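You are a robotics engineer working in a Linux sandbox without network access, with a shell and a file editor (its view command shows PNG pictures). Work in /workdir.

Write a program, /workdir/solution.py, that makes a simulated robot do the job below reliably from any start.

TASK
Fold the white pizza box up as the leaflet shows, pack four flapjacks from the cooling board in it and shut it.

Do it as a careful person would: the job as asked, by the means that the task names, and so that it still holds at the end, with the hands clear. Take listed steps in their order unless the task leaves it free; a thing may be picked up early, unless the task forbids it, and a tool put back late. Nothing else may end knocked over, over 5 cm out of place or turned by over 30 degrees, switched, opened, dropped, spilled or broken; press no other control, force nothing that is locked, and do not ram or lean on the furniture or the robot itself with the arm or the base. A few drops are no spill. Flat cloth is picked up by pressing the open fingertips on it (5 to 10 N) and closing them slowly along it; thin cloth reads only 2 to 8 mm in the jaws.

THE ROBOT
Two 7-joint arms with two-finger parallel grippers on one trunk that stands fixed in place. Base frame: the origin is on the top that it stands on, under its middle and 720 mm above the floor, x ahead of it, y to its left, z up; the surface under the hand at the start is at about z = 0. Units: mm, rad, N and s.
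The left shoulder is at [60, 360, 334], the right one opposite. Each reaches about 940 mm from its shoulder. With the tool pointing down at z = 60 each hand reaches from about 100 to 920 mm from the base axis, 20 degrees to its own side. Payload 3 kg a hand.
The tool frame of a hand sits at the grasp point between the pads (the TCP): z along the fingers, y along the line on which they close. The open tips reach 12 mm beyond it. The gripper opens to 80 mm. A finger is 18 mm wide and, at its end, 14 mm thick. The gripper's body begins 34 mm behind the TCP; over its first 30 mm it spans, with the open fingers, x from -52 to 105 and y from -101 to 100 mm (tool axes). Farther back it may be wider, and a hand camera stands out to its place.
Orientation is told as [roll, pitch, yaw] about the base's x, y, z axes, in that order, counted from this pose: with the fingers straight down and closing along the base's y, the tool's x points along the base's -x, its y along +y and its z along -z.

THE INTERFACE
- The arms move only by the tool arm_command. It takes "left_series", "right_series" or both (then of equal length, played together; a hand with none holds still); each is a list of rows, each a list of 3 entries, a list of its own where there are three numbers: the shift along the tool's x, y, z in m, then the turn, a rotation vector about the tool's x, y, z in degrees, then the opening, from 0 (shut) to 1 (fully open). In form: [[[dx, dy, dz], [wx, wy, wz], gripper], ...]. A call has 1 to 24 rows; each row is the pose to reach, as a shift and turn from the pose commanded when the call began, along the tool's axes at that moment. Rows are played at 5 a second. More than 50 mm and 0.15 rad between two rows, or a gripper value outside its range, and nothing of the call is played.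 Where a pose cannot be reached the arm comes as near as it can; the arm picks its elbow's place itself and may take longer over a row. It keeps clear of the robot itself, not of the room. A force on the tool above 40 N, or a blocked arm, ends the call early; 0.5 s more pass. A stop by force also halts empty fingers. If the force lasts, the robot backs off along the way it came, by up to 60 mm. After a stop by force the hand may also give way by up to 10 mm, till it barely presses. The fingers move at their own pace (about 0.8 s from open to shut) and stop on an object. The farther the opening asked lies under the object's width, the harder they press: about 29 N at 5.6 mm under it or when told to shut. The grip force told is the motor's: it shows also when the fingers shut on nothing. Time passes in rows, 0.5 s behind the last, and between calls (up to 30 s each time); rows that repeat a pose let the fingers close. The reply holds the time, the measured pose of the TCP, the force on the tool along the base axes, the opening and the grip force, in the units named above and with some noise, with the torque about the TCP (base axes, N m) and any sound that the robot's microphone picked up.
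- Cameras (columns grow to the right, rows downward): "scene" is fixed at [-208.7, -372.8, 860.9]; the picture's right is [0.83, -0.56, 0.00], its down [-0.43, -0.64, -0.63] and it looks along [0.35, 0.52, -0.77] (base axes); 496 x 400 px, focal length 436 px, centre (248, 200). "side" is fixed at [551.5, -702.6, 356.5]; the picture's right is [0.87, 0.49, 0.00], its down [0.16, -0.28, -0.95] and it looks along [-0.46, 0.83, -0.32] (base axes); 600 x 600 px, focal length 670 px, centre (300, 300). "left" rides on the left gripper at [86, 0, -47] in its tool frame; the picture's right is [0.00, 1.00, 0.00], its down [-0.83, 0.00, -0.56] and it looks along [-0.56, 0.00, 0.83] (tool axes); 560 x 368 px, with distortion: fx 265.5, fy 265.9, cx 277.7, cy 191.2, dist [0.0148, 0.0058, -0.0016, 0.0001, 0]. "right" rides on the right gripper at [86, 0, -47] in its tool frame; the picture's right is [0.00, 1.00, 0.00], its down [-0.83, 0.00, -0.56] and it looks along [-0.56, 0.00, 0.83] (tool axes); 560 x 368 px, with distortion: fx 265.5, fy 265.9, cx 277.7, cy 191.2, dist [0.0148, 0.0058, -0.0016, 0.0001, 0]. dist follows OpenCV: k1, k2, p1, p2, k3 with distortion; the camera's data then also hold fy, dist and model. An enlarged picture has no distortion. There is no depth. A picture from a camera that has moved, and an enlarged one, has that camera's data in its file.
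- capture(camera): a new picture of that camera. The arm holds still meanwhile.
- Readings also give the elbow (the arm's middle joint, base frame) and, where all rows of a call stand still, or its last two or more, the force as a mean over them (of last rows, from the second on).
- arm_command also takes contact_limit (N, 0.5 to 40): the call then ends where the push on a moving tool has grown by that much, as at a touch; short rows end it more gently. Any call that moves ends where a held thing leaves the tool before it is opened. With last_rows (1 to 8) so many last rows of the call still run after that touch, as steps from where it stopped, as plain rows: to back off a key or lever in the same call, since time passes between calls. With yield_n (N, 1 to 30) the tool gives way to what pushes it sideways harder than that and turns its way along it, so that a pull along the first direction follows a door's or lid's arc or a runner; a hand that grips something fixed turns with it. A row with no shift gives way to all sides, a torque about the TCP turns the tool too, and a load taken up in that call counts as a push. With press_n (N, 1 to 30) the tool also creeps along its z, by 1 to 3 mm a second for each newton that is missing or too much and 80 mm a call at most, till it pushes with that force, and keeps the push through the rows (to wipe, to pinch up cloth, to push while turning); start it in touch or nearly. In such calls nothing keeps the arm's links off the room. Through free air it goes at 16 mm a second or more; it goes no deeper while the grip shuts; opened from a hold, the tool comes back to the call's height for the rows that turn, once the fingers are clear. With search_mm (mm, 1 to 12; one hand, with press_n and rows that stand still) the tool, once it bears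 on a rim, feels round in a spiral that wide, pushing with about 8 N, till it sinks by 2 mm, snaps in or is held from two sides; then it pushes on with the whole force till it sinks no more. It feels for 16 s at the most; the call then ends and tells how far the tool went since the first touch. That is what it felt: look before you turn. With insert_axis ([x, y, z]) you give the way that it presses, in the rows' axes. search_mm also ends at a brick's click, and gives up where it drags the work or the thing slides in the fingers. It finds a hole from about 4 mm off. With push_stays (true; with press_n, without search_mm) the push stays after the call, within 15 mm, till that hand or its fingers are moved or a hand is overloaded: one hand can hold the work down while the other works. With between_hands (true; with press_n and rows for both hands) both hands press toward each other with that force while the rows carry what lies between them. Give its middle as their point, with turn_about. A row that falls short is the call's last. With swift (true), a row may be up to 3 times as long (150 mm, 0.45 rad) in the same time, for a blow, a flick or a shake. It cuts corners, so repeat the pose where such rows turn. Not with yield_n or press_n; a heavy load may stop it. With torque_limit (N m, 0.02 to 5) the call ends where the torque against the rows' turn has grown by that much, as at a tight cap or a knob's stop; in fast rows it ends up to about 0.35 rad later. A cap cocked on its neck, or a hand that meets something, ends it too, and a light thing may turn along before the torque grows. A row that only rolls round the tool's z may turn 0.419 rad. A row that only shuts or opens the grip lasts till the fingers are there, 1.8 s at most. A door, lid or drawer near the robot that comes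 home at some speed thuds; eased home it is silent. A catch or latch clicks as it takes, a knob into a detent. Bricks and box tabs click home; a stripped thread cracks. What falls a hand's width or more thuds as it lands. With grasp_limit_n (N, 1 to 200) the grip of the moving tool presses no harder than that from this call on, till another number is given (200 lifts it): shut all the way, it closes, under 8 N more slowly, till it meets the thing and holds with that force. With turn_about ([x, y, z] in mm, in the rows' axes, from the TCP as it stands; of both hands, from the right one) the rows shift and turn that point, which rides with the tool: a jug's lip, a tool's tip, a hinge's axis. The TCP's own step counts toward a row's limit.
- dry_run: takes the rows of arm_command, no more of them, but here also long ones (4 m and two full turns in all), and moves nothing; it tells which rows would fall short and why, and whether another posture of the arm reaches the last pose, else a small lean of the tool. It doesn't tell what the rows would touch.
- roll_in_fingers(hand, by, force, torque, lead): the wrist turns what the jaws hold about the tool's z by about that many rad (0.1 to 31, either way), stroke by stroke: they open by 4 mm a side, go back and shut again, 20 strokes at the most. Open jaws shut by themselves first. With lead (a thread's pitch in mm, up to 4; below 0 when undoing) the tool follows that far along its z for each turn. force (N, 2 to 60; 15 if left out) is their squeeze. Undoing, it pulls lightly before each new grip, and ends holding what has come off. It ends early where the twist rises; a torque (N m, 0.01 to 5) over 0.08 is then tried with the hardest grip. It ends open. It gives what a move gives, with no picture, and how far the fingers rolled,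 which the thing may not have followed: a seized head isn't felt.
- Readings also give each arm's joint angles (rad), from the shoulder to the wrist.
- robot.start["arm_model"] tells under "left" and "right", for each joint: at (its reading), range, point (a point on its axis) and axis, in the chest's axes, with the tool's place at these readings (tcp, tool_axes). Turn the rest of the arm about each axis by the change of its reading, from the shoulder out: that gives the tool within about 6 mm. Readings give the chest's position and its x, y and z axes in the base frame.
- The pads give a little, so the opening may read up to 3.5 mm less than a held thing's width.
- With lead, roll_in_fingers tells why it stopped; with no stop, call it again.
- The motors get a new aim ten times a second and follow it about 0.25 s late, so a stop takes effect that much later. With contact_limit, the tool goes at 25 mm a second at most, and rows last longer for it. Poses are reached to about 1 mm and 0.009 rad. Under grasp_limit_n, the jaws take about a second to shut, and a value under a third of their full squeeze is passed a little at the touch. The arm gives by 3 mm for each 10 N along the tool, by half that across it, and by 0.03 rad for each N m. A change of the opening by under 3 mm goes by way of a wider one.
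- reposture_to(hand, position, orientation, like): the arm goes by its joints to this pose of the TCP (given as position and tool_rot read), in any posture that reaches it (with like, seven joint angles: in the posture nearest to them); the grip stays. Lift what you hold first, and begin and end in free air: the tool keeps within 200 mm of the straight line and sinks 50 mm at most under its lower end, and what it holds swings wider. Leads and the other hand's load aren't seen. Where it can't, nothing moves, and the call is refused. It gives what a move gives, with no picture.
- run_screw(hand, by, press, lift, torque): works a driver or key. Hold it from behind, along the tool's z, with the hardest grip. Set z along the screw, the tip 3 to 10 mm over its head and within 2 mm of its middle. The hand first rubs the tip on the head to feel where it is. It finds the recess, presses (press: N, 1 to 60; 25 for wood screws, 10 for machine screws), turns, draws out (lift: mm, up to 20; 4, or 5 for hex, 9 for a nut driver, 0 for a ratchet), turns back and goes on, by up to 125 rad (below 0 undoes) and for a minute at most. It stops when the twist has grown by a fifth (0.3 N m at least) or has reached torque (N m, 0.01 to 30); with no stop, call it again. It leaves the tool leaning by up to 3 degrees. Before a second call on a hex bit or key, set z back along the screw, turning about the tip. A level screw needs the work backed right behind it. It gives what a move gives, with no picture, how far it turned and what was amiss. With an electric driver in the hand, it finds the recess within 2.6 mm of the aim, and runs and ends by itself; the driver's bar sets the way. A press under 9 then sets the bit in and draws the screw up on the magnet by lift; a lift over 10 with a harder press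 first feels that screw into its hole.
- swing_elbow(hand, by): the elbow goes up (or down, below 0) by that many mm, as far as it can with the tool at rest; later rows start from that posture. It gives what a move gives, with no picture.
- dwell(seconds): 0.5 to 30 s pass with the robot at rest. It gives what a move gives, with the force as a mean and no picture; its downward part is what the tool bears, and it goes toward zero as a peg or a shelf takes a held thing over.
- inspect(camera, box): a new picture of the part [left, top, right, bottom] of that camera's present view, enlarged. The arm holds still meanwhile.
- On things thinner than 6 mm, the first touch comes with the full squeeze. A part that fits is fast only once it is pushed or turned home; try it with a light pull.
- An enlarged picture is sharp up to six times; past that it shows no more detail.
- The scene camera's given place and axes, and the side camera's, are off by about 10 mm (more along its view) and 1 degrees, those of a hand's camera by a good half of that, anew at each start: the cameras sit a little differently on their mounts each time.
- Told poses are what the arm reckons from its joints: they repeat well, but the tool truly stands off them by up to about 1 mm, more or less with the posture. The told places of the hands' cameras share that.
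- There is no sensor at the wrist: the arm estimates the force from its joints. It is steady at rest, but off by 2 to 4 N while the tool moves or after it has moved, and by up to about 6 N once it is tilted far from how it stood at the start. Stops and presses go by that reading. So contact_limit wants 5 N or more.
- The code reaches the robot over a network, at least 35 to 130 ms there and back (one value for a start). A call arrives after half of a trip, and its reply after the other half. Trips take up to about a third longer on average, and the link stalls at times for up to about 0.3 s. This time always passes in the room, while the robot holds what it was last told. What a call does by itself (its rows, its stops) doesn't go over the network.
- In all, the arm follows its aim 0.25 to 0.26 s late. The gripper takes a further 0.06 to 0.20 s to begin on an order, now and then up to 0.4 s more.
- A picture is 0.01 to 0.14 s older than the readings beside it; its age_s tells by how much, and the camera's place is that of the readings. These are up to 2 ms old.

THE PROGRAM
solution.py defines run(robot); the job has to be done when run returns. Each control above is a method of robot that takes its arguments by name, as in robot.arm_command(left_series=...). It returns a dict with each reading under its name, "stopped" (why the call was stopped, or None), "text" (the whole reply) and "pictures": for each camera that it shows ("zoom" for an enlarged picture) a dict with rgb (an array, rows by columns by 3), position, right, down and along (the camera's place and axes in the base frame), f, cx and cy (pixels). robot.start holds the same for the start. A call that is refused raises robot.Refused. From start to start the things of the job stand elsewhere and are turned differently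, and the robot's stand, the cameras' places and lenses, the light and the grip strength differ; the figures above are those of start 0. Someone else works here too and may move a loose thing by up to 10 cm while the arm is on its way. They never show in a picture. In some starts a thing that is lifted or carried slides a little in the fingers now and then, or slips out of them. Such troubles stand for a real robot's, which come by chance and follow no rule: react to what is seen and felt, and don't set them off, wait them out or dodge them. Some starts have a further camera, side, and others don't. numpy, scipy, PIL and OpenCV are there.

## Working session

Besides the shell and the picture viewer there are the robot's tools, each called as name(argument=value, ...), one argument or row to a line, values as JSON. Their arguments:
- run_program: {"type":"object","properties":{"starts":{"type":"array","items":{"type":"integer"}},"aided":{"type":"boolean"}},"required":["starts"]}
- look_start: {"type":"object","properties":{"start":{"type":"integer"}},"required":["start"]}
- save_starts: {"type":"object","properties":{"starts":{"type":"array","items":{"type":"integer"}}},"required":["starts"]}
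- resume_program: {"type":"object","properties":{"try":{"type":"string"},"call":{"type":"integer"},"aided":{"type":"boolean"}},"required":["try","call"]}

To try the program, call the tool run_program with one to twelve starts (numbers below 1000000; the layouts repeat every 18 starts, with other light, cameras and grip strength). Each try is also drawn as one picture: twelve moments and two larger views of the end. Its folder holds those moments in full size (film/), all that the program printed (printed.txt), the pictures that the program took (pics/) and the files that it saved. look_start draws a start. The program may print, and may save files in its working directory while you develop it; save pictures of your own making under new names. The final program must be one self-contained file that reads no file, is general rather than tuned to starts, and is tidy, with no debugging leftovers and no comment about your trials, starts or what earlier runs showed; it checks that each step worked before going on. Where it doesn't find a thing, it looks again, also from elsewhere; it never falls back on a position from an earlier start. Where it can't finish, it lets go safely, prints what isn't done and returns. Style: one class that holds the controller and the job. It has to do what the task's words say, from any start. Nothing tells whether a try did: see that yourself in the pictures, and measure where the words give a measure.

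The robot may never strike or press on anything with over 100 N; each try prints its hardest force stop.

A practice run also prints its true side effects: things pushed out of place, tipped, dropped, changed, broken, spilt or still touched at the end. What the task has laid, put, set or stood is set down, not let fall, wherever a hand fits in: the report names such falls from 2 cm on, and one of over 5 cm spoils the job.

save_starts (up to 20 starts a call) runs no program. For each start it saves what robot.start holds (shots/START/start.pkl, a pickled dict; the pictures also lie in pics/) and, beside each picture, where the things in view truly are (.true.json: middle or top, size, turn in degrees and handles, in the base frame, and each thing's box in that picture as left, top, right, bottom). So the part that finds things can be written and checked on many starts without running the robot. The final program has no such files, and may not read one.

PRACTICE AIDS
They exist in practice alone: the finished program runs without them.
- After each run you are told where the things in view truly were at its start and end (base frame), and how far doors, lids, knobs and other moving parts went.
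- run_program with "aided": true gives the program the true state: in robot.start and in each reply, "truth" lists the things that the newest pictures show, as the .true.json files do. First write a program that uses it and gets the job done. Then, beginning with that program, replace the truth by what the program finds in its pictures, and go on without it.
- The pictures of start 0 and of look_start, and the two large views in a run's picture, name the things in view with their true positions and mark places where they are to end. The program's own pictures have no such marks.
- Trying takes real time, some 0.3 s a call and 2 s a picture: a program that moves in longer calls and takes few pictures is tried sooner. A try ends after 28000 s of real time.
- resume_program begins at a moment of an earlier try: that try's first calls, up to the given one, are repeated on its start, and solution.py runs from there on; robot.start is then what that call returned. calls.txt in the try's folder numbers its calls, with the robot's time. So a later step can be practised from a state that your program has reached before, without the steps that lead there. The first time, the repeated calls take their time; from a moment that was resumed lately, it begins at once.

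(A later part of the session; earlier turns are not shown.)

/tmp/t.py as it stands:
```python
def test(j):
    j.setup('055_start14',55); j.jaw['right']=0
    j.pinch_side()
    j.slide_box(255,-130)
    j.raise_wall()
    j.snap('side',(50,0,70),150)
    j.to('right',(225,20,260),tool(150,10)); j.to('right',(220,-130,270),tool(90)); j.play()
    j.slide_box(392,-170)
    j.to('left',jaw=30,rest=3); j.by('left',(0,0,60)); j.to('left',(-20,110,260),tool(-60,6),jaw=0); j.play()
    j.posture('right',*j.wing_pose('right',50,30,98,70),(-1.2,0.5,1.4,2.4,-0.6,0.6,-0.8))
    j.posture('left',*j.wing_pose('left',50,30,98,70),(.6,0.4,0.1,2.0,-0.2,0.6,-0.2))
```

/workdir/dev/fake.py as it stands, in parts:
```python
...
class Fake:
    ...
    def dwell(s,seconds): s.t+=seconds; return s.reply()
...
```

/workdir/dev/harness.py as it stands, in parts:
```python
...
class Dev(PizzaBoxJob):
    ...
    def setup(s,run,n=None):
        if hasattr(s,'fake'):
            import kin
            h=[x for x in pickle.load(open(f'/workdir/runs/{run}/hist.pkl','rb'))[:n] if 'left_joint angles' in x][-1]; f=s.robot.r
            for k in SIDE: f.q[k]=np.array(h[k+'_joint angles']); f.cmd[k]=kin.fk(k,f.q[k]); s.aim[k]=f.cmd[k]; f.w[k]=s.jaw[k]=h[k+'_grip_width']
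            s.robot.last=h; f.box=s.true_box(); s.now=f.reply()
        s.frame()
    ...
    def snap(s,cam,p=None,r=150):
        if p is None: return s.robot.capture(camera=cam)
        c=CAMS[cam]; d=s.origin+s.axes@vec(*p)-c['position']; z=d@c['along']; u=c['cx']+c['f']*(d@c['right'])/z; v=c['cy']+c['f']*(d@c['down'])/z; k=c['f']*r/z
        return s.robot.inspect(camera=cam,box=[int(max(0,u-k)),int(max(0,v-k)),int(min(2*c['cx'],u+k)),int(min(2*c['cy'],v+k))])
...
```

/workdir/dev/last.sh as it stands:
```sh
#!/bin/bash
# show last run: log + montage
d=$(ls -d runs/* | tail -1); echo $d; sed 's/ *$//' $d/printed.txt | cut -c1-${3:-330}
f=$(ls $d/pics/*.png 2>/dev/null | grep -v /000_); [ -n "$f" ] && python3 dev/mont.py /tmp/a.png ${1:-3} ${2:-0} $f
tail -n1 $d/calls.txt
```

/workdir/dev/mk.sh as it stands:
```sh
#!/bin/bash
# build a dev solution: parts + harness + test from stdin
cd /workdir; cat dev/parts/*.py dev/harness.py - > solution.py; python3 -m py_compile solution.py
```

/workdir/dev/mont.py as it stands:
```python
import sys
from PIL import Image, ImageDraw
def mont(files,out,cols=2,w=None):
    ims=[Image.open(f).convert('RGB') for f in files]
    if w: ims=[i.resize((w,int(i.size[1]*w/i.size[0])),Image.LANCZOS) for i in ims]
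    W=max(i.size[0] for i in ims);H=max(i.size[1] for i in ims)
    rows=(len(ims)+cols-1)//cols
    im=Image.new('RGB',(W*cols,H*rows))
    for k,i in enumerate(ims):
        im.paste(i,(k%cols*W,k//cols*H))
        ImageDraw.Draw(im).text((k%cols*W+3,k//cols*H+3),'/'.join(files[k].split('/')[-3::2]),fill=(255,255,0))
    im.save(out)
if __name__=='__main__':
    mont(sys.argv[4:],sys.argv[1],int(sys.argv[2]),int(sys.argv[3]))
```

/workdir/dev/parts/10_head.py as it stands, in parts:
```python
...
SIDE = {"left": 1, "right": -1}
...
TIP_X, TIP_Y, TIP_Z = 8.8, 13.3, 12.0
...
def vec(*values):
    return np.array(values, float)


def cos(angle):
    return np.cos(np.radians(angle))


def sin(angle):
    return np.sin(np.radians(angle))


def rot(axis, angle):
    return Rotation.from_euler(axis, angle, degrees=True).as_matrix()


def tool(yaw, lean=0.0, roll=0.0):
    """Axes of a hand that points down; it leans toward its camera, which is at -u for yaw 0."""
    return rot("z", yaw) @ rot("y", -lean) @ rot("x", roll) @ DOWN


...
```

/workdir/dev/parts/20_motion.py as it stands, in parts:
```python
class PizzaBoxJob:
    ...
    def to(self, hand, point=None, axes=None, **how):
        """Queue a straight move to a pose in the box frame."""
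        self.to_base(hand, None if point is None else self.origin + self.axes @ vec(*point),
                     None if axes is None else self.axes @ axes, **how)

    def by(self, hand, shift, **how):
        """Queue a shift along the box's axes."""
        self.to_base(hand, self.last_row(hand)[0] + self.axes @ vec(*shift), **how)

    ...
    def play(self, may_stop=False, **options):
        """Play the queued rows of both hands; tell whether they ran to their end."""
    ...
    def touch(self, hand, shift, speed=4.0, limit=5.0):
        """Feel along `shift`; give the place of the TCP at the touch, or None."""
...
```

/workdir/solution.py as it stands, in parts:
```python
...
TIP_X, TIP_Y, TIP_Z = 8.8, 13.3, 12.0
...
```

resume_program(
  try="060_start14",
  call=243,
  aided=true,
)

```text
start 14: the program ran to its end; ended at 624 s after 6 calls; force stops 0; side effects: none; picture: runs/061_start14/film.png
truly, at the start (base frame, mm): white pizza box middle [148.0, -130.0, 2.0], turned -84.0 degrees; flapjack middle [98.0, 226.0, 19.0], turned -84.0 degrees; white pizza box inside top [150.0, -129.0, 3.0], turned -84.0 degrees; flapjack middle [202.0, 134.0, 19.0], turned -83.0 degrees; flapjack middle [98.0, 134.0, 19.0], turned -87.0 degrees; flapjack middle [202.0, 226.0, 19.0], turned -91.0 degrees; leaflet middle [466.0, 284.0, 133.0], turned -88.0 degrees; white pizza box lid flap middle [434.0, -99.0, 2.0], turned to 0.0 degrees (shut 90.0, open 0.0); white pizza box left lid wing middle [337.0, -22.0, 2.0], turned to 0.0 degrees (shut 90.0, open 0.0); white pizza box lid middle [343.0, -108.0, 2.0], turned to 0.0 degrees (shut 90.0, open 0.0)
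truly, at the end (base frame, mm): white pizza box middle [367.0, -172.0, 2.0], turned -92.0 degrees; flapjack middle [332.0, -198.0, 14.0], turned -92.0 degrees; white pizza box inside top [369.0, -172.0, 3.0], turned -92.0 degrees; flapjack middle [333.0, -144.0, 14.0], turned -92.0 degrees; flapjack middle [404.0, -199.0, 14.0], turned -91.0 degrees; flapjack middle [406.0, -147.0, 14.0], turned -92.0 degrees; white pizza box right lid wing middle [372.0, -245.0, 62.0], turned to 85.0 degrees (shut 90.0, open 0.0); white pizza box left lid wing middle [376.0, -99.0, 62.0], turned to 85.9 degrees (shut 90.0, open 0.0); white pizza box right side middle [365.0, -249.0, 21.0], turned to 88.0 degrees (shut 90.0, open 0.0); white pizza box left side middle [369.0, -95.0, 21.0], turned to 88.8 degrees (shut 90.0, open 0.0); white pizza box left front ear middle [290.0, -117.0, 21.0], turned to 89.5 degrees (shut 90.0, open 0.0); white pizza box right front ear middle [287.0, -224.0, 21.0], turned to 89.7 degrees (shut 90.0, open 0.0); white pizza box lid flap middle [302.0, -170.0, 100.0], turned to 58.9 degrees (shut 90.0, open 0.0); white pizza box lid middle [383.0, -172.0, 74.0], turned to 66.9 degrees (shut 90.0, open 0.0); white pizza box wall top middle [288.0, -170.0, 40.0], turned to 78.3 degrees (shut 90.0, open 0.0); white pizza box inner wall middle [292.0, -170.0, 22.0], turned to 100.4 degrees (shut 90.0, open 0.0)
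truly, parts that move: white pizza box lid flap turns from 90 (shut) to 0 (open) degrees: 0 at the start, 0 to 58.9 on the way, 58.9 at the end; white pizza box left lid wing turns from 90 (shut) to 0 (open) degrees: 0 at the start, 0 to 93.2 on the way, 85.9 at the end; white pizza box lid turns from 90 (shut) to 0 (open) degrees: 0 at the start, 0 to 66.9 on the way, 66.9 at the end; white pizza box right lid wing turns from 90 (shut) to 0 (open) degrees: 55.8 at the start, 55.8 to 91 on the way, 85 at the end; white pizza box right back ear turns from 90 (shut) to 0 (open) degrees: 83.7 at the start, 83.3 to 89.2 on the way, 89.1 at the end; white pizza box left back ear turns from 90 (shut) to 0 (open) degrees: 84.6 at the start, 84.2 to 88.5 on the way, 88.5 at the end; white pizza box left side turns from 90 (shut) to 0 (open) degrees: 88.8 at the start, 88.8 to 88.8 on the way, 88.8 at the end; white pizza box back wall turns from 90 (shut) to 0 (open) degrees: 44.9 at the start, 42.5 to 74 on the way, 74 at the end
```

```bash
cd /workdir; dev/last.sh 3 | sed 's/cake([^)]*) //g' | tail -n 22
```

```text
runs/061_start14
1 test  t591 L[-43.2  94.5  81.4] F[ 0 -1  1] w0.0 R[-30.7 -91.4  78.4] F[-1  0  0] w0.0 BOX(367,-172,2 y-2 t0) bw~86 fw=89 iw=100 l=67 lf=59 llw=86 ls=89 rbe=89 rlw=85 rs=88 wt=78
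2 test  t593 L[-42.9 119.5  81.6] F[ 0 -1 -1] w0.0 R[ -31.  -116.9   78.6] F[-1  1  0] w0.0
3 test dwel t603 L[-43.  119.5  81.5] F[0 0 1] w0.0 R[ -31.  -116.8   78.6] F[-1  1  0] w0.0
4 test dwel t624 L[-43.  119.5  81.5] F[-1 -1  1] w0.0 R[ -31.  -116.8   78.6] F[-1  0  1] w0.0
5 snap capt t0 rfe=90
6 snap capt t0 lfe=90

249 624.2 s capture
```

```bash
cd /workdir/dev; cat >> parts/55_shut.py <<'E'

    def tuck_flap(self):
        """Back the box with the right hand; the left presses the lid down and steers the flap in."""
        def back(u, z=31.0, **how):
            axes = rot("y", 25) @ tool(90, 10)
            self.to("right", vec(u, -25, z) - axes @ vec(0, TIP_Y, TIP_Z), axes, **how)

        def front(u, z, **how):
            axes = rot("y", -4) @ tool(-90, 8)
            self.to("left", vec(u, 25, z) - axes @ vec(0, -40, TIP_Z), axes, **how)

        back(105, 130, jaw=0)
        back(95, speed=100)
        self.play()
        front(-98, 150, jaw=80)
        front(-98, 102, speed=80)
        self.play()
        back(83, speed=20)
        self.play()
        for z in np.linspace(102, 59.5, 16):
            self.origin = self.origin - self.axes[:, 0]
            back(83)
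            front(-98, z)
        self.play()
        front(-94, 68, speed=40)
        for angle in range(60, -1, -10):
            front(-67 - 21 * sin(angle) - 1.5 * cos(angle), 75 - 21 * cos(angle) + 1.5 * sin(angle), speed=15)
        self.play()
        front(-69.5, 44.5, speed=8, rest=1)
        self.play()
        front(-80, 62, speed=50)
        self.play()
        self.to("left", (-55, 25, 76), tool(-90), jaw=0, speed=50, rest=2)
        self.play()
        self.to("left", (-55, 25, 54), speed=10, rest=1)
        self.play()
        self.touch("left", (0, 0, -4), limit=6)
        self.now = self.robot.dwell(seconds=10)
        self.by("left", (0, 0, 80), speed=80)
        self.by("right", (15, 0, 0), speed=50)
        self.by("right", (0, 0, 80))
        self.play()
E
./mk.sh <<'E'
def test(j):
    j.setup('061_start14'); j.jaw['left']=0; j.jaw['right']=0
    for h in SIDE: j.by(h,(0,0,90))
    j.play()
    j.tuck_flap()
    j.now=j.robot.dwell(seconds=20)
    j.snap('right'); j.snap('left'); j.snap('side',(0,0,30),120)
E
python3 fake.py 2 14
```

```text
   1 test 704 l  arms 99   | world 47 left_hand w_leaflet | j4 0.13  [ 0.68  0.07  0.31  2.5  -0.04  0.48 -0.03]
   1 test 704 r  arms 99   | world 47 left_hand w_leaflet | j4 0.13  [-1.99  0.79  1.97  2.9  -0.69  0.99 -0.68]
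   4 tuck_flap 603 r  arms 99   | world 14 right_hand w_sill | j4 0.25  [-0.82  0.89  1.    2.26 -0.63  0.89 -0.84]
   6 tuck_flap 606 l  arms 31 left_hand right_l5c | world 87 left_hand w_leaflet | j4 0.59  [ 0.77  0.37  0.31  2.28 -0.28  0.36 -0.3 ]
   7 tuck_flap 608 r  arms 30 left_hand right_hand | world 17 right_hand w_sill | j4 0.74  [-0.84  0.88  1.01  2.3  -0.63  0.87 -0.83]
  11 tuck_flap 613 l  arms 26 left_hand right_hand | world 23 right_hand w_table | j4 0.69  [ 0.85  0.45  0.24  2.29 -0.35  0.27 -0.21]
  11 tuck_flap 613 r  arms 26 left_hand right_hand | world 23 right_hand w_table | j4 0.69  [-0.86  0.86  1.02  2.35 -0.64  0.84 -0.81]
  15 tuck_flap 617 l  arms 25 left_hand right_hand | world 57 left_l5c w_leaflet | j4 0.75  [ 0.81  0.49  0.24  2.24 -0.35  0.28 -0.27]
  17 tuck_flap 619 l  arms 25 left_hand right_hand | world 53 left_l5c w_leaflet | j4 0.80  [ 0.82  0.52  0.23  2.23 -0.36  0.26 -0.26]
  18 tuck_flap 621 l  arms 25 left_hand right_hand | world 58 left_l5c w_leaflet | j4 0.78  [ 0.82  0.46  0.25  2.26 -0.34  0.29 -0.25]
  19 tuck_flap 623 l  arms 14 left_hand right_hand | world 80 left_l5c w_leaflet | j4 0.81  [ 0.81  0.48  0.3   2.18 -0.28  0.52 -0.27]
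  22 tuck_flap 625 l  arms 12 left_hand right_hand | world 84 left_l5c w_leaflet | j4 0.86  [ 0.83  0.53  0.28  2.17 -0.31  0.48 -0.26]
  23 tuck_flap 626 l  arms 12 left_hand right_hand | world 83 left_l5c w_leaflet | j4 0.87  [ 0.83  0.54  0.27  2.17 -0.31  0.48 -0.25]
  35 tuck_flap 631 l  arms 12 left_hand right_hand | world 23 right_hand w_table | j4 0.70  [ 0.77  0.35  0.35  2.19 -0.21  0.63 -0.33]
  35 tuck_flap 631 r  arms 12 left_hand right_hand | world 23 right_hand w_table | j4 0.70  [-1.01  0.76  1.24  2.34 -0.5   1.   -0.86]
time 55
```

```bash
cd /workdir/dev; grep -c "def tuck_flap" parts/55_shut.py; sed -i 's/vec(u, -25, z)/vec(u, -32, z)/; s/vec(u, 25, z)/vec(u, 32, z)/; s/(-55, 25, 76), tool(-90), /(-58, 32, 76), tool(-90, 8), /; s/(-55, 25, 54)/(-58, 32, 56)/' parts/55_shut.py; sed -n '/^def test/,$p' ../solution.py > /tmp/t.py; ./mk.sh < /tmp/t.py; python3 fake.py 2 14 | cut -c1-110
```

```text
1
   1 test 704 l  arms 99   | world 47 left_hand w_leaflet | j4 0.13  [ 0.68  0.07  0.31  2.5  -0.04  0.48 -0.0
   1 test 704 r  arms 99   | world 47 left_hand w_leaflet | j4 0.13  [-1.99  0.79  1.97  2.9  -0.69  0.99 -0.6
   4 tuck_flap 603 r  arms 99   | world 14 right_hand w_sill | j4 0.25  [-0.84  0.89  1.    2.26 -0.63  0.9  -
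   6 tuck_flap 606 l  arms 42 left_hand right_l5c | world 85 left_hand w_leaflet | j4 0.58  [ 0.76  0.35  0.31
   7 tuck_flap 608 r  arms 43 left_hand right_hand | world 17 right_hand w_sill | j4 0.73  [-0.86  0.87  1.01 
  11 tuck_flap 613 l  arms 40 left_hand right_hand | world 23 right_hand w_table | j4 0.68  [ 0.85  0.44  0.24
  11 tuck_flap 613 r  arms 40 left_hand right_hand | world 23 right_hand w_table | j4 0.68  [-0.88  0.86  1.02
  15 tuck_flap 617 l  arms 39 left_hand right_hand | world 53 left_l5c w_leaflet | j4 0.73  [ 0.8   0.48  0.24
  17 tuck_flap 619 l  arms 39 left_hand right_hand | world 49 left_l5c w_leaflet | j4 0.78  [ 0.81  0.51  0.22
  18 tuck_flap 621 l  arms 39 left_hand right_hand | world 54 left_l5c w_leaflet | j4 0.75  [ 0.81  0.45  0.25
  19 tuck_flap 623 l  arms 38 left_hand right_hand | world 67 left_l5c w_leaflet | j4 0.75  [ 0.74  0.46  0.34
  22 tuck_flap 625 l  arms 38 left_hand right_hand | world 60 left_l5c w_leaflet | j4 0.75  [ 0.77  0.51  0.31
  23 tuck_flap 626 l  arms 38 left_hand right_hand | world 60 left_l5c w_leaflet | j4 0.76  [ 0.77  0.51  0.31
  35 tuck_flap 631 l  arms 38 left_hand right_hand | world 23 right_hand w_table | j4 0.69  [ 0.66  0.31  0.44
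  35 tuck_flap 631 r  arms 38 left_hand right_hand | world 23 right_hand w_table | j4 0.69  [-1.03  0.75  1.25
time 55
```

resume_program(
  try="061_start14",
  call=246,
  aided=true,
)

```text
start 14: the program ran to its end; ended at 660 s after 17 calls; force stops 0; side effects: none; picture: runs/062_start14/film.png
truly, at the start (base frame, mm): white pizza box middle [148.0, -130.0, 2.0], turned -84.0 degrees; flapjack middle [98.0, 226.0, 19.0], turned -84.0 degrees; white pizza box inside top [150.0, -129.0, 3.0], turned -84.0 degrees; flapjack middle [202.0, 134.0, 19.0], turned -83.0 degrees; flapjack middle [98.0, 134.0, 19.0], turned -87.0 degrees; flapjack middle [202.0, 226.0, 19.0], turned -91.0 degrees; leaflet middle [466.0, 284.0, 133.0], turned -88.0 degrees; white pizza box lid flap middle [434.0, -99.0, 2.0], turned to 0.0 degrees (shut 90.0, open 0.0); white pizza box left lid wing middle [337.0, -22.0, 2.0], turned to 0.0 degrees (shut 90.0, open 0.0); white pizza box lid middle [343.0, -108.0, 2.0], turned to 0.0 degrees (shut 90.0, open 0.0)
truly, at the end (base frame, mm): white pizza box middle [355.0, -164.0, 2.0], turned -98.0 degrees; flapjack middle [317.0, -186.0, 14.0], turned -98.0 degrees; white pizza box inside top [357.0, -164.0, 3.0], turned -98.0 degrees; flapjack middle [388.0, -195.0, 14.0], turned -98.0 degrees; white pizza box lid flap middle [272.0, -152.0, 42.0], turned to 28.0 degrees (shut 90.0, open 0.0); white pizza box wall top middle [277.0, -153.0, 40.0], turned to 78.3 degrees (shut 90.0, open 0.0); white pizza box back wall middle [436.0, -175.0, 21.0], turned to 88.9 degrees (shut 90.0, open 0.0); white pizza box right back ear middle [425.0, -230.0, 21.0], turned to 89.4 degrees (shut 90.0,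 open 0.0); white pizza box inner wall middle [281.0, -154.0, 22.0], turned to 100.4 degrees (shut 90.0, open 0.0); white pizza box lid middle [361.0, -165.0, 44.0], turned to 88.0 degrees (shut 90.0, open 0.0); white pizza box front wall middle [274.0, -153.0, 21.0], turned to 89.4 degrees (shut 90.0, open 0.0); white pizza box left front ear middle [285.0, -100.0, 21.0], turned to 89.5 degrees (shut 90.0, open 0.0); white pizza box left lid wing middle [367.0, -92.0, 30.0], turned to 86.5 degrees (shut 90.0, open 0.0); white pizza box left side middle [366.0, -88.0, 21.0], turned to 88.7 degrees (shut 90.0, open 0.0); white pizza box right lid wing middle [347.0, -236.0, 30.0], turned to 86.5 degrees (shut 90.0, open 0.0); white pizza box right side middle [344.0, -240.0, 21.0], turned to 88.6 degrees (shut 90.0, open 0.0)
truly, parts that move: white pizza box lid flap turns from 90 (shut) to 0 (open) degrees: 0 at the start, 0 to 84.5 on the way, 28 at the end; white pizza box left lid wing turns from 90 (shut) to 0 (open) degrees: 0 at the start, 0 to 91.9 on the way, 86.5 at the end; white pizza box lid turns from 90 (shut) to 0 (open) degrees: 0 at the start, 0 to 88.4 on the way, 88 at the end; white pizza box right lid wing turns from 90 (shut) to 0 (open) degrees: 90.2 at the start, 85 to 90.2 on the way, 86.5 at the end; white pizza box right side turns from 90 (shut) to 0 (open) degrees: 88 at the start, 88 to 88.6 on the way, 88.6 at the end; white pizza box left side turns from 90 (shut) to 0 (open) degrees: 88.8 at the start, 88.7 to 88.8 on the way, 88.7 at the end; white pizza box left front ear turns from 90 (shut) to 0 (open) degrees: 89.5 at the start, 89.5 to 89.5 on the way, 89.5 at the end; white pizza box right front ear turns from 90 (shut) to 0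 (open) degrees: 89.7 at the start, 89.5 to 89.7 on the way, 89.5 at the end
```

```bash
cd /workdir; dev/last.sh 3 | sed 's/cake([^)]*) //g' | tail -n 26
```

```text
runs/062_start14
1 test  t605 L[-42.9 120.2 171.5] F[1 1 0] w0.0 R[ -30.  -117.   169.3] F[ 0 -1  0] w0.0 BOX(367,-172,2 y-2 t0) bw~86 iw=100 l=67 lf=59 lfe=90 llw=86 ls=89 rfe=90 rlw=85 rs=88 wt=78
2 tuck_flap  t607 R[112.  -34.5  36.5] F[0 1 1] w0.0 rbe=89
3 tuck_flap  t609 L[-59.3  33.6 117. ] F[-2  0  2] w79.6 fw=89
4 tuck_flap  t610 R[101.  -34.6  36.4] F[ 0 -2  0] w0.0 BOX(365,-172,2 y-2 t0) cake(36,27,14 y0 t0)
5 tuck_flap  t614 L[-59.3  34.5  74.6] F[0 0 2] w79.6 R[100.7 -34.7  36.6] F[ 1 -2  2] w0.0 BOX(354,-169,2 y-5 t0) bw=91 l=77 rbe=90
6 tuck_flap  t618 L[-30.9  34.1  69. ] F[-3  1  2] w79.9 lf=84
7 tuck_flap  t620 L[-30.6  33.6  66.7] F[-6  5 17] w79.9 bw=89 l=79
8 tuck_flap  t621 L[-41.1  34.3  76.5] F[ 1 -1  0] w79.6 lf=60
9 tuck_flap  t623 L[-58.4  31.8  76.8] F[1 0 1] w0.0 BOX(355,-164,2 y-8 t0) l=82
10 tuck_flap  t625 L[-58.9  32.   58.9] F[-3  3 10] w0.0 l=88 lf=15
11 tuck_flap  t627 L[-58.5  32.   59.3] F[-1  1  4] w0.0 lf=16 TOUCH5
12 tuck_flap dwel t638 L[-58.5  32.   59.3] F[0 1 5] w0.0 R[100.9 -34.6  36.4] F[ 0 -2  0] w0.0
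13 tuck_flap  t640 L[-58.2  31.7 139.1] F[-1  0  0] w0.0 R[115.5 -34.4 116.4] F[ 0 -1  0] w0.0 lf=28
14 test dwel t660 L[-58.5  31.7 138.8] F[1 1 1] w0.0 R[115.5 -34.5 116.4] F[ 0 -1  0] w0.0
15 snap capt t0
16 snap capt t0 rlw=86
17 snap insp t0

263 660.4 s inspect
```

View /tmp/a.png

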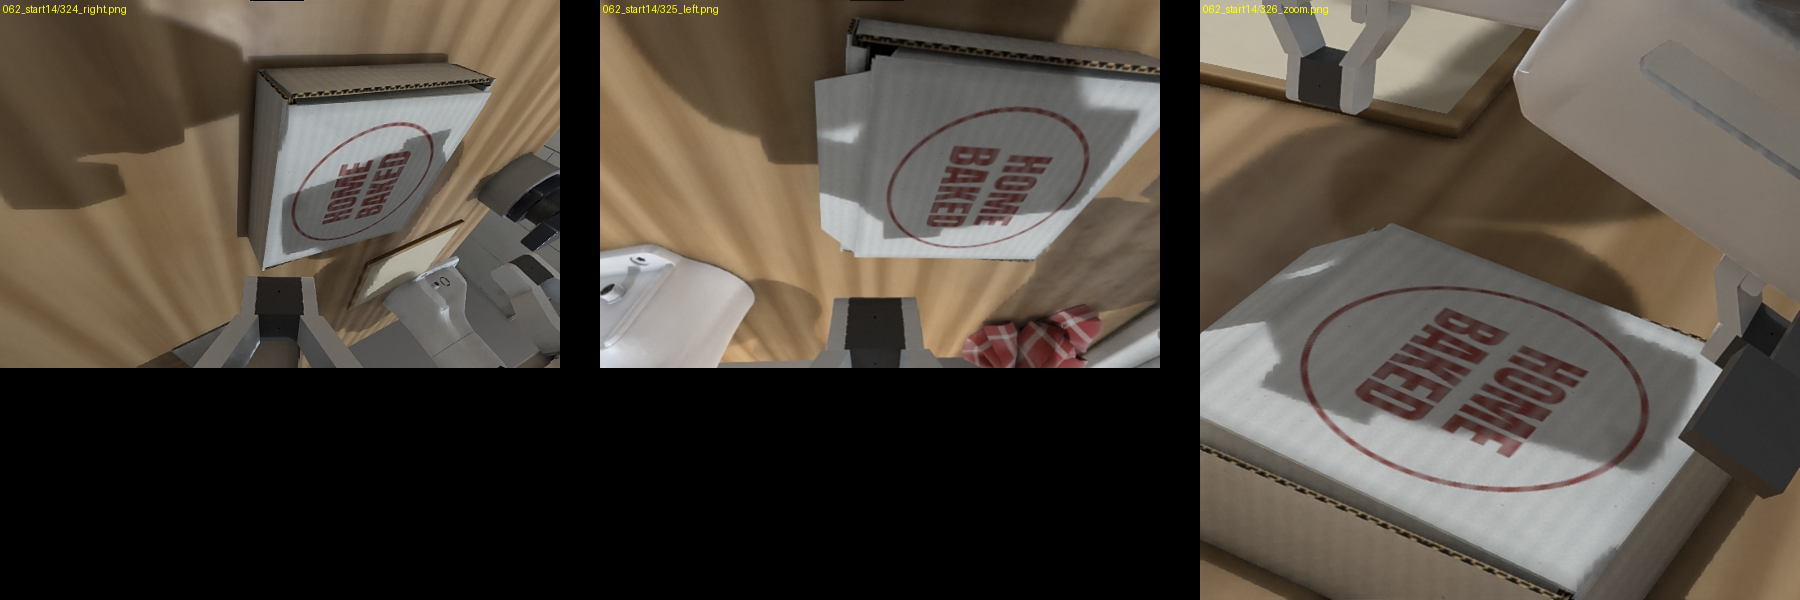

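```bash
cd /workdir/dev; python3 - <<'E'
p='parts/55_shut.py'; s=open(p).read()
s=s.replace('''axes = rot("y", 25) @ tool(90, 10)
            self.to("right", vec(u, -32, z) - axes @ vec(0, TIP_Y, TIP_Z), axes, **how)''','''axes = tool(180, 35)
            self.to("right", vec(u, -5, z) - axes @ vec(-TIP_X, 0, TIP_Z), axes, **how)''')
s=s.replace('''rot("y", -4) @ tool(-90, 8)
            self.to("left", vec(u, 32, z)''','''rot("y", -4) @ tool(-70, 10)
            self.to("left", vec(u, 30, z)''')
s=s.replace('''        back(105, 130, jaw=0)
        back(95, speed=100)
''','''        self.to("right", (130, -60, 170), tool(120, 10))
        back(105, 110, jaw=80)
        back(98, speed=100)
''').replace("tool(-90, 8), jaw=0","tool(-70, 10), jaw=0")
open(p,'w').write(s)
E
sed -n '/^def test/,$p' ../solution.py > /tmp/t.py; ./mk.sh < /tmp/t.py; python3 fake.py 2 14 | cut -c1-150
```

```text
   1 test 705 l  arms 99   | world 47 left_hand w_leaflet | j4 0.13  [ 0.68  0.07  0.31  2.5  -0.04  0.48 -0.03]
   1 test 705 r  arms 99   | world 47 left_hand w_leaflet | j4 0.13  [-1.99  0.79  1.97  2.9  -0.69  0.99 -0.68]
   5 tuck_flap 604 r  arms 99   | world -14 right_l6b w_frame | j4 0.22  [-0.78  1.2   1.15  2.03 -0.83  1.36 -2.21]
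   7 tuck_flap 607 l  arms 80 left_hand right_l5c | world 82 left_l5c w_leaflet | j4 0.59  [ 0.82  0.32  0.24  2.37 -0.37  0.27  0.13]
   8 tuck_flap 609 r  arms 79 left_hand right_l5c | world -3 right_l6b w_frame | j2 0.53  [-0.8   1.19  1.15  2.08 -0.83  1.34 -2.19]
  12 tuck_flap 614 l  arms 74 left_hand right_bbox | world 9 right_l6b w_frame | j2 0.54  [ 0.93  0.41  0.14  2.37 -0.47  0.17  0.25]
  12 tuck_flap 614 r  arms 74 left_hand right_bbox | world 9 right_l6b w_frame | j2 0.54  [-0.83  1.18  1.16  2.13 -0.84  1.32 -2.17]
  16 tuck_flap 618 l  arms 53 left_hand right_hand | world 48 left_l5c w_leaflet | j4 0.67  [ 0.87  0.45  0.15  2.32 -0.46  0.18  0.19]
  18 tuck_flap 620 l  arms 50 left_hand right_hand | world 45 left_l5c w_leaflet | j4 0.72  [ 0.89  0.48  0.13  2.31 -0.47  0.16  0.2 ]
  19 tuck_flap 622 l  arms 56 left_hand right_hand | world 50 left_l5c w_leaflet | j4 0.69  [ 0.88  0.42  0.16  2.35 -0.46  0.19  0.2 ]
  21 tuck_flap 624 l  arms 58 left_hand right_bbox | world 64 left_l5c w_leaflet | j4 0.71  [ 0.8   0.45  0.28  2.31 -0.36  0.24  0.13]
  24 tuck_flap 626 l  arms 54 left_hand right_bbox | world 60 left_l5c w_leaflet | j4 0.72  [ 0.83  0.5   0.24  2.3  -0.39  0.2   0.15]
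  25 tuck_flap 627 l  arms 54 left_hand right_bbox | world 59 left_l5c w_leaflet | j4 0.74  [ 0.84  0.5   0.23  2.3  -0.39  0.2   0.16]
  36 tuck_flap 632 l  arms 61 left_hand right_bbox | world 9 right_l6b w_frame | j2 0.54  [ 0.71  0.3   0.39  2.34 -0.24  0.36  0.04]
  36 tuck_flap 632 r  arms 61 left_hand right_bbox | world 9 right_l6b w_frame | j2 0.54  [-0.89  1.1   1.31  2.12 -0.72  1.44 -2.18]
time 56
```

```bash
cd /workdir/dev; python3 - <<'E'
p='parts/55_shut.py'; s=open(p).read()
s=s.replace('tool(180, 35)','tool(180, 24)').replace('tool(-70, 10)','tool(-76, 10)').replace('rot("y", -4)','rot("y", -5)')
s=s.replace('vec(u, 30, z) - axes @ vec(0, -40, TIP_Z)','vec(u, 22, z) - axes @ vec(-TIP_X, -40, TIP_Z)').replace('front(-69.5, 44.5','front(-69, 46').replace('front(-98','front(-96').replace('102, 59.5','102, 60')
open(p,'w').write(s)
E
sed -n '/^def test/,$p' ../solution.py > /tmp/t.py; ./mk.sh < /tmp/t.py; python3 fake.py 2 14 | cut -c1-150
```

```text
   1 test 705 l  arms 99   | world 47 left_hand w_leaflet | j4 0.13  [ 0.68  0.07  0.31  2.5  -0.04  0.48 -0.03]
   1 test 705 r  arms 99   | world 47 left_hand w_leaflet | j4 0.13  [-1.99  0.79  1.97  2.9  -0.69  0.99 -0.68]
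   5 tuck_flap 604 r  arms 96 left_bbox right_l5c | world 27 right_cam w_sill | j4 0.22  [-0.83  1.11  1.16  2.17 -0.95  1.18 -2.13]
   7 tuck_flap 607 l  arms 46 left_hand right_l5c | world 81 left_l5c w_leaflet | j4 0.58  [ 0.82  0.33  0.24  2.36 -0.38  0.27  0.03]
   8 tuck_flap 609 r  arms 49 left_nub right_l5c | world 31 right_cam w_sill | j2 0.62  [-0.86  1.1   1.16  2.22 -0.96  1.16 -2.11]
  12 tuck_flap 614 l  arms 50 left_nub right_l5c | world 35 right_cam w_sill | j2 0.63  [ 0.93  0.42  0.14  2.36 -0.48  0.17  0.15]
  12 tuck_flap 614 r  arms 50 left_nub right_l5c | world 35 right_cam w_sill | j2 0.63  [-0.88  1.09  1.17  2.27 -0.97  1.14 -2.09]
  16 tuck_flap 618 l  arms 39 left_hand right_hand | world 49 left_l5c w_leaflet | j4 0.67  [ 0.87  0.46  0.15  2.31 -0.46  0.18  0.09]
  18 tuck_flap 620 l  arms 37 left_hand right_hand | world 46 left_l5c w_leaflet | j4 0.73  [ 0.89  0.48  0.14  2.31 -0.48  0.16  0.1 ]
  19 tuck_flap 622 l  arms 42 left_hand right_bbox | world 53 left_l5c w_leaflet | j4 0.70  [ 0.88  0.43  0.16  2.34 -0.46  0.18  0.1 ]
  21 tuck_flap 624 l  arms 41 left_hand right_bbox | world 64 left_l5c w_leaflet | j4 0.71  [ 0.76  0.45  0.31  2.31 -0.34  0.24 -0.  ]
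  23 tuck_flap 626 l  arms 36 left_hand right_bbox | world 57 left_l5c w_leaflet | j4 0.72  [ 0.8   0.5   0.27  2.3  -0.37  0.2   0.02]
  24 tuck_flap 627 l  arms 36 left_hand right_bbox | world 57 left_l5c w_leaflet | j4 0.74  [ 0.8   0.51  0.27  2.3  -0.37  0.2   0.02]
  36 tuck_flap 632 l  arms 45 left_hand right_bbox | world 35 right_cam w_sill | j2 0.63  [ 0.67  0.31  0.43  2.34 -0.22  0.36 -0.08]
  36 tuck_flap 632 r  arms 45 left_hand right_bbox | world 35 right_cam w_sill | j2 0.63  [-0.96  1.02  1.35  2.26 -0.83  1.27 -2.13]
time 56
```

resume_program(
  try="061_start14",
  call=246,
  aided=true,
)

```text
start 14: the program ran to its end; ended at 661 s after 17 calls; force stops 0; side effects: none; picture: runs/063_start14/film.png
truly, at the start (base frame, mm): white pizza box middle [148.0, -130.0, 2.0], turned -84.0 degrees; flapjack middle [98.0, 226.0, 19.0], turned -84.0 degrees; white pizza box inside top [150.0, -129.0, 3.0], turned -84.0 degrees; flapjack middle [202.0, 134.0, 19.0], turned -83.0 degrees; flapjack middle [98.0, 134.0, 19.0], turned -87.0 degrees; flapjack middle [202.0, 226.0, 19.0], turned -91.0 degrees; leaflet middle [466.0, 284.0, 133.0], turned -88.0 degrees; white pizza box lid flap middle [434.0, -99.0, 2.0], turned to 0.0 degrees (shut 90.0, open 0.0); white pizza box left lid wing middle [337.0, -22.0, 2.0], turned to 0.0 degrees (shut 90.0, open 0.0); white pizza box lid middle [343.0, -108.0, 2.0], turned to 0.0 degrees (shut 90.0, open 0.0)
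truly, at the end (base frame, mm): white pizza box middle [351.0, -172.0, 2.0], turned -92.0 degrees; flapjack middle [316.0, -197.0, 14.0], turned -92.0 degrees; white pizza box inside top [353.0, -172.0, 3.0], turned -92.0 degrees; flapjack middle [389.0, -199.0, 14.0], turned -92.0 degrees; white pizza box wall top middle [272.0, -169.0, 40.0], turned to 78.3 degrees (shut 90.0, open 0.0); white pizza box back wall middle [433.0, -174.0, 21.0], turned to 89.5 degrees (shut 90.0, open 0.0); white pizza box right back ear middle [428.0, -229.0, 21.0], turned to 89.4 degrees (shut 90.0, open 0.0); white pizza box lid flap middle [280.0, -170.0, 23.0], turned to 88.8 degrees (shut 90.0, open 0.0); white pizza box left front ear middle [274.0, -116.0, 21.0], turned to 89.5 degrees (shut 90.0, open 0.0); white pizza box inner wall middle [276.0, -169.0, 22.0], turned to 100.4 degrees (shut 90.0, open 0.0); white pizza box lid middle [356.0, -172.0, 39.0], turned to 91.2 degrees (shut 90.0, open 0.0); white pizza box left back ear middle [431.0, -119.0, 21.0], turned to 89.4 degrees (shut 90.0, open 0.0); white pizza box front wall middle [269.0, -169.0, 21.0], turned to 89.3 degrees (shut 90.0, open 0.0); white pizza box left lid wing middle [356.0, -99.0, 24.0], turned to 86.8 degrees (shut 90.0, open 0.0); white pizza box left side middle [353.0, -95.0, 21.0], turned to 88.9 degrees (shut 90.0, open 0.0); white pizza box right lid wing middle [351.0, -245.0, 24.0], turned to 86.8 degrees (shut 90.0, open 0.0)
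truly, parts that move: white pizza box lid flap turns from 90 (shut) to 0 (open) degrees: 0 at the start, 0 to 93.6 on the way, 88.8 at the end; white pizza box left lid wing turns from 90 (shut) to 0 (open) degrees: 0 at the start, 0 to 91.9 on the way, 86.8 at the end; white pizza box lid turns from 90 (shut) to 0 (open) degrees: 0 at the start, 0 to 91.2 on the way, 91.2 at the end; white pizza box right lid wing turns from 90 (shut) to 0 (open) degrees: 90.2 at the start, 85 to 90.2 on the way, 86.8 at the end; white pizza box right side turns from 90 (shut) to 0 (open) degrees: 88 at the start, 88 to 88 on the way, 88 at the end; white pizza box left side turns from 90 (shut) to 0 (open) degrees: 88.8 at the start, 88.7 to 88.9 on the way, 88.9 at the end; white pizza box left front ear turns from 90 (shut) to 0 (open) degrees: 89.5 at the start, 89.5 to 89.5 on the way, 89.5 at the end; white pizza box right front ear turns from 90 (shut) to 0 (open) degrees: 89.7 at the start, 89.7 to 89.7 on the way, 89.7 at the end
```

```bash
cd /workdir; dev/last.sh 3 | sed 's/cake([^)]*) //g' | tail -n 26
```

```text
runs/063_start14
1 test  t605 L[-42.9 120.2 171.5] F[1 1 0] w0.0 R[ -30.  -117.   169.3] F[ 0 -1  0] w0.0 BOX(367,-172,2 y-2 t0) bw~86 iw=100 l=67 lf=59 lfe=90 llw=86 ls=89 rfe=90 rlw=85 rs=88 wt=78
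2 tuck_flap  t609 R[111.5  -5.6  38.7] F[0 0 0] w79.9 rbe=89
3 tuck_flap  t610 L[-61.2  42.5 115.3] F[ 0 -1  2] w79.6 fw=89
4 tuck_flap  t612 R[96.4 -5.3 38.5] F[0 0 1] w79.9 BOX(365,-172,2 y-2 t0) cake(36,26,14 y0 t0)
5 tuck_flap  t616 L[-60.9  42.4  73.8] F[ 1 -2  2] w79.6 R[96.3 -5.6 39. ] F[1 1 1] w79.9 BOX(351,-172,2 y-2 t0) bw=91 l=77 rbe=90
6 tuck_flap  t620 L[-35.3  42.6  68.4] F[-6  0  4] w79.9 lf=92
7 tuck_flap  t622 L[-35.5  42.4  62.1] F[-6  1  7] w79.6 l=82 lf=94
8 tuck_flap  t622 L[-45.3  42.9  76. ] F[ 2 -1  0] w79.6 bw=90
9 tuck_flap  t624 L[-58.8  32.8  76.5] F[ 1 -1  1] w0.0
10 tuck_flap  t627 L[-58.8  32.2  56.2] F[0 0 2] w0.0 l=90 lf=90
11 tuck_flap  t628 L[-59.   32.5  53.5] F[-1  0  5] w0.0 l=91 lf=89
12 tuck_flap dwel t639 L[-58.8  32.4  52.5] F[1 0 5] w0.0 R[96.7 -5.7 38.8] F[ 0 -1  1] w79.9
13 tuck_flap  t640 L[-58.1  33.  132.5] F[ 0 -1  1] w0.0 R[111.3  -5.6 118.2] F[ 0 -1  0] w79.9
14 test dwel t661 L[-58.2  32.8 132.3] F[0 1 1] w0.0 R[111.4  -5.6 118. ] F[0 0 0] w79.9
15 snap capt t0
16 snap capt t0 lbe=89
17 snap insp t0

263 661.2 s inspect
```

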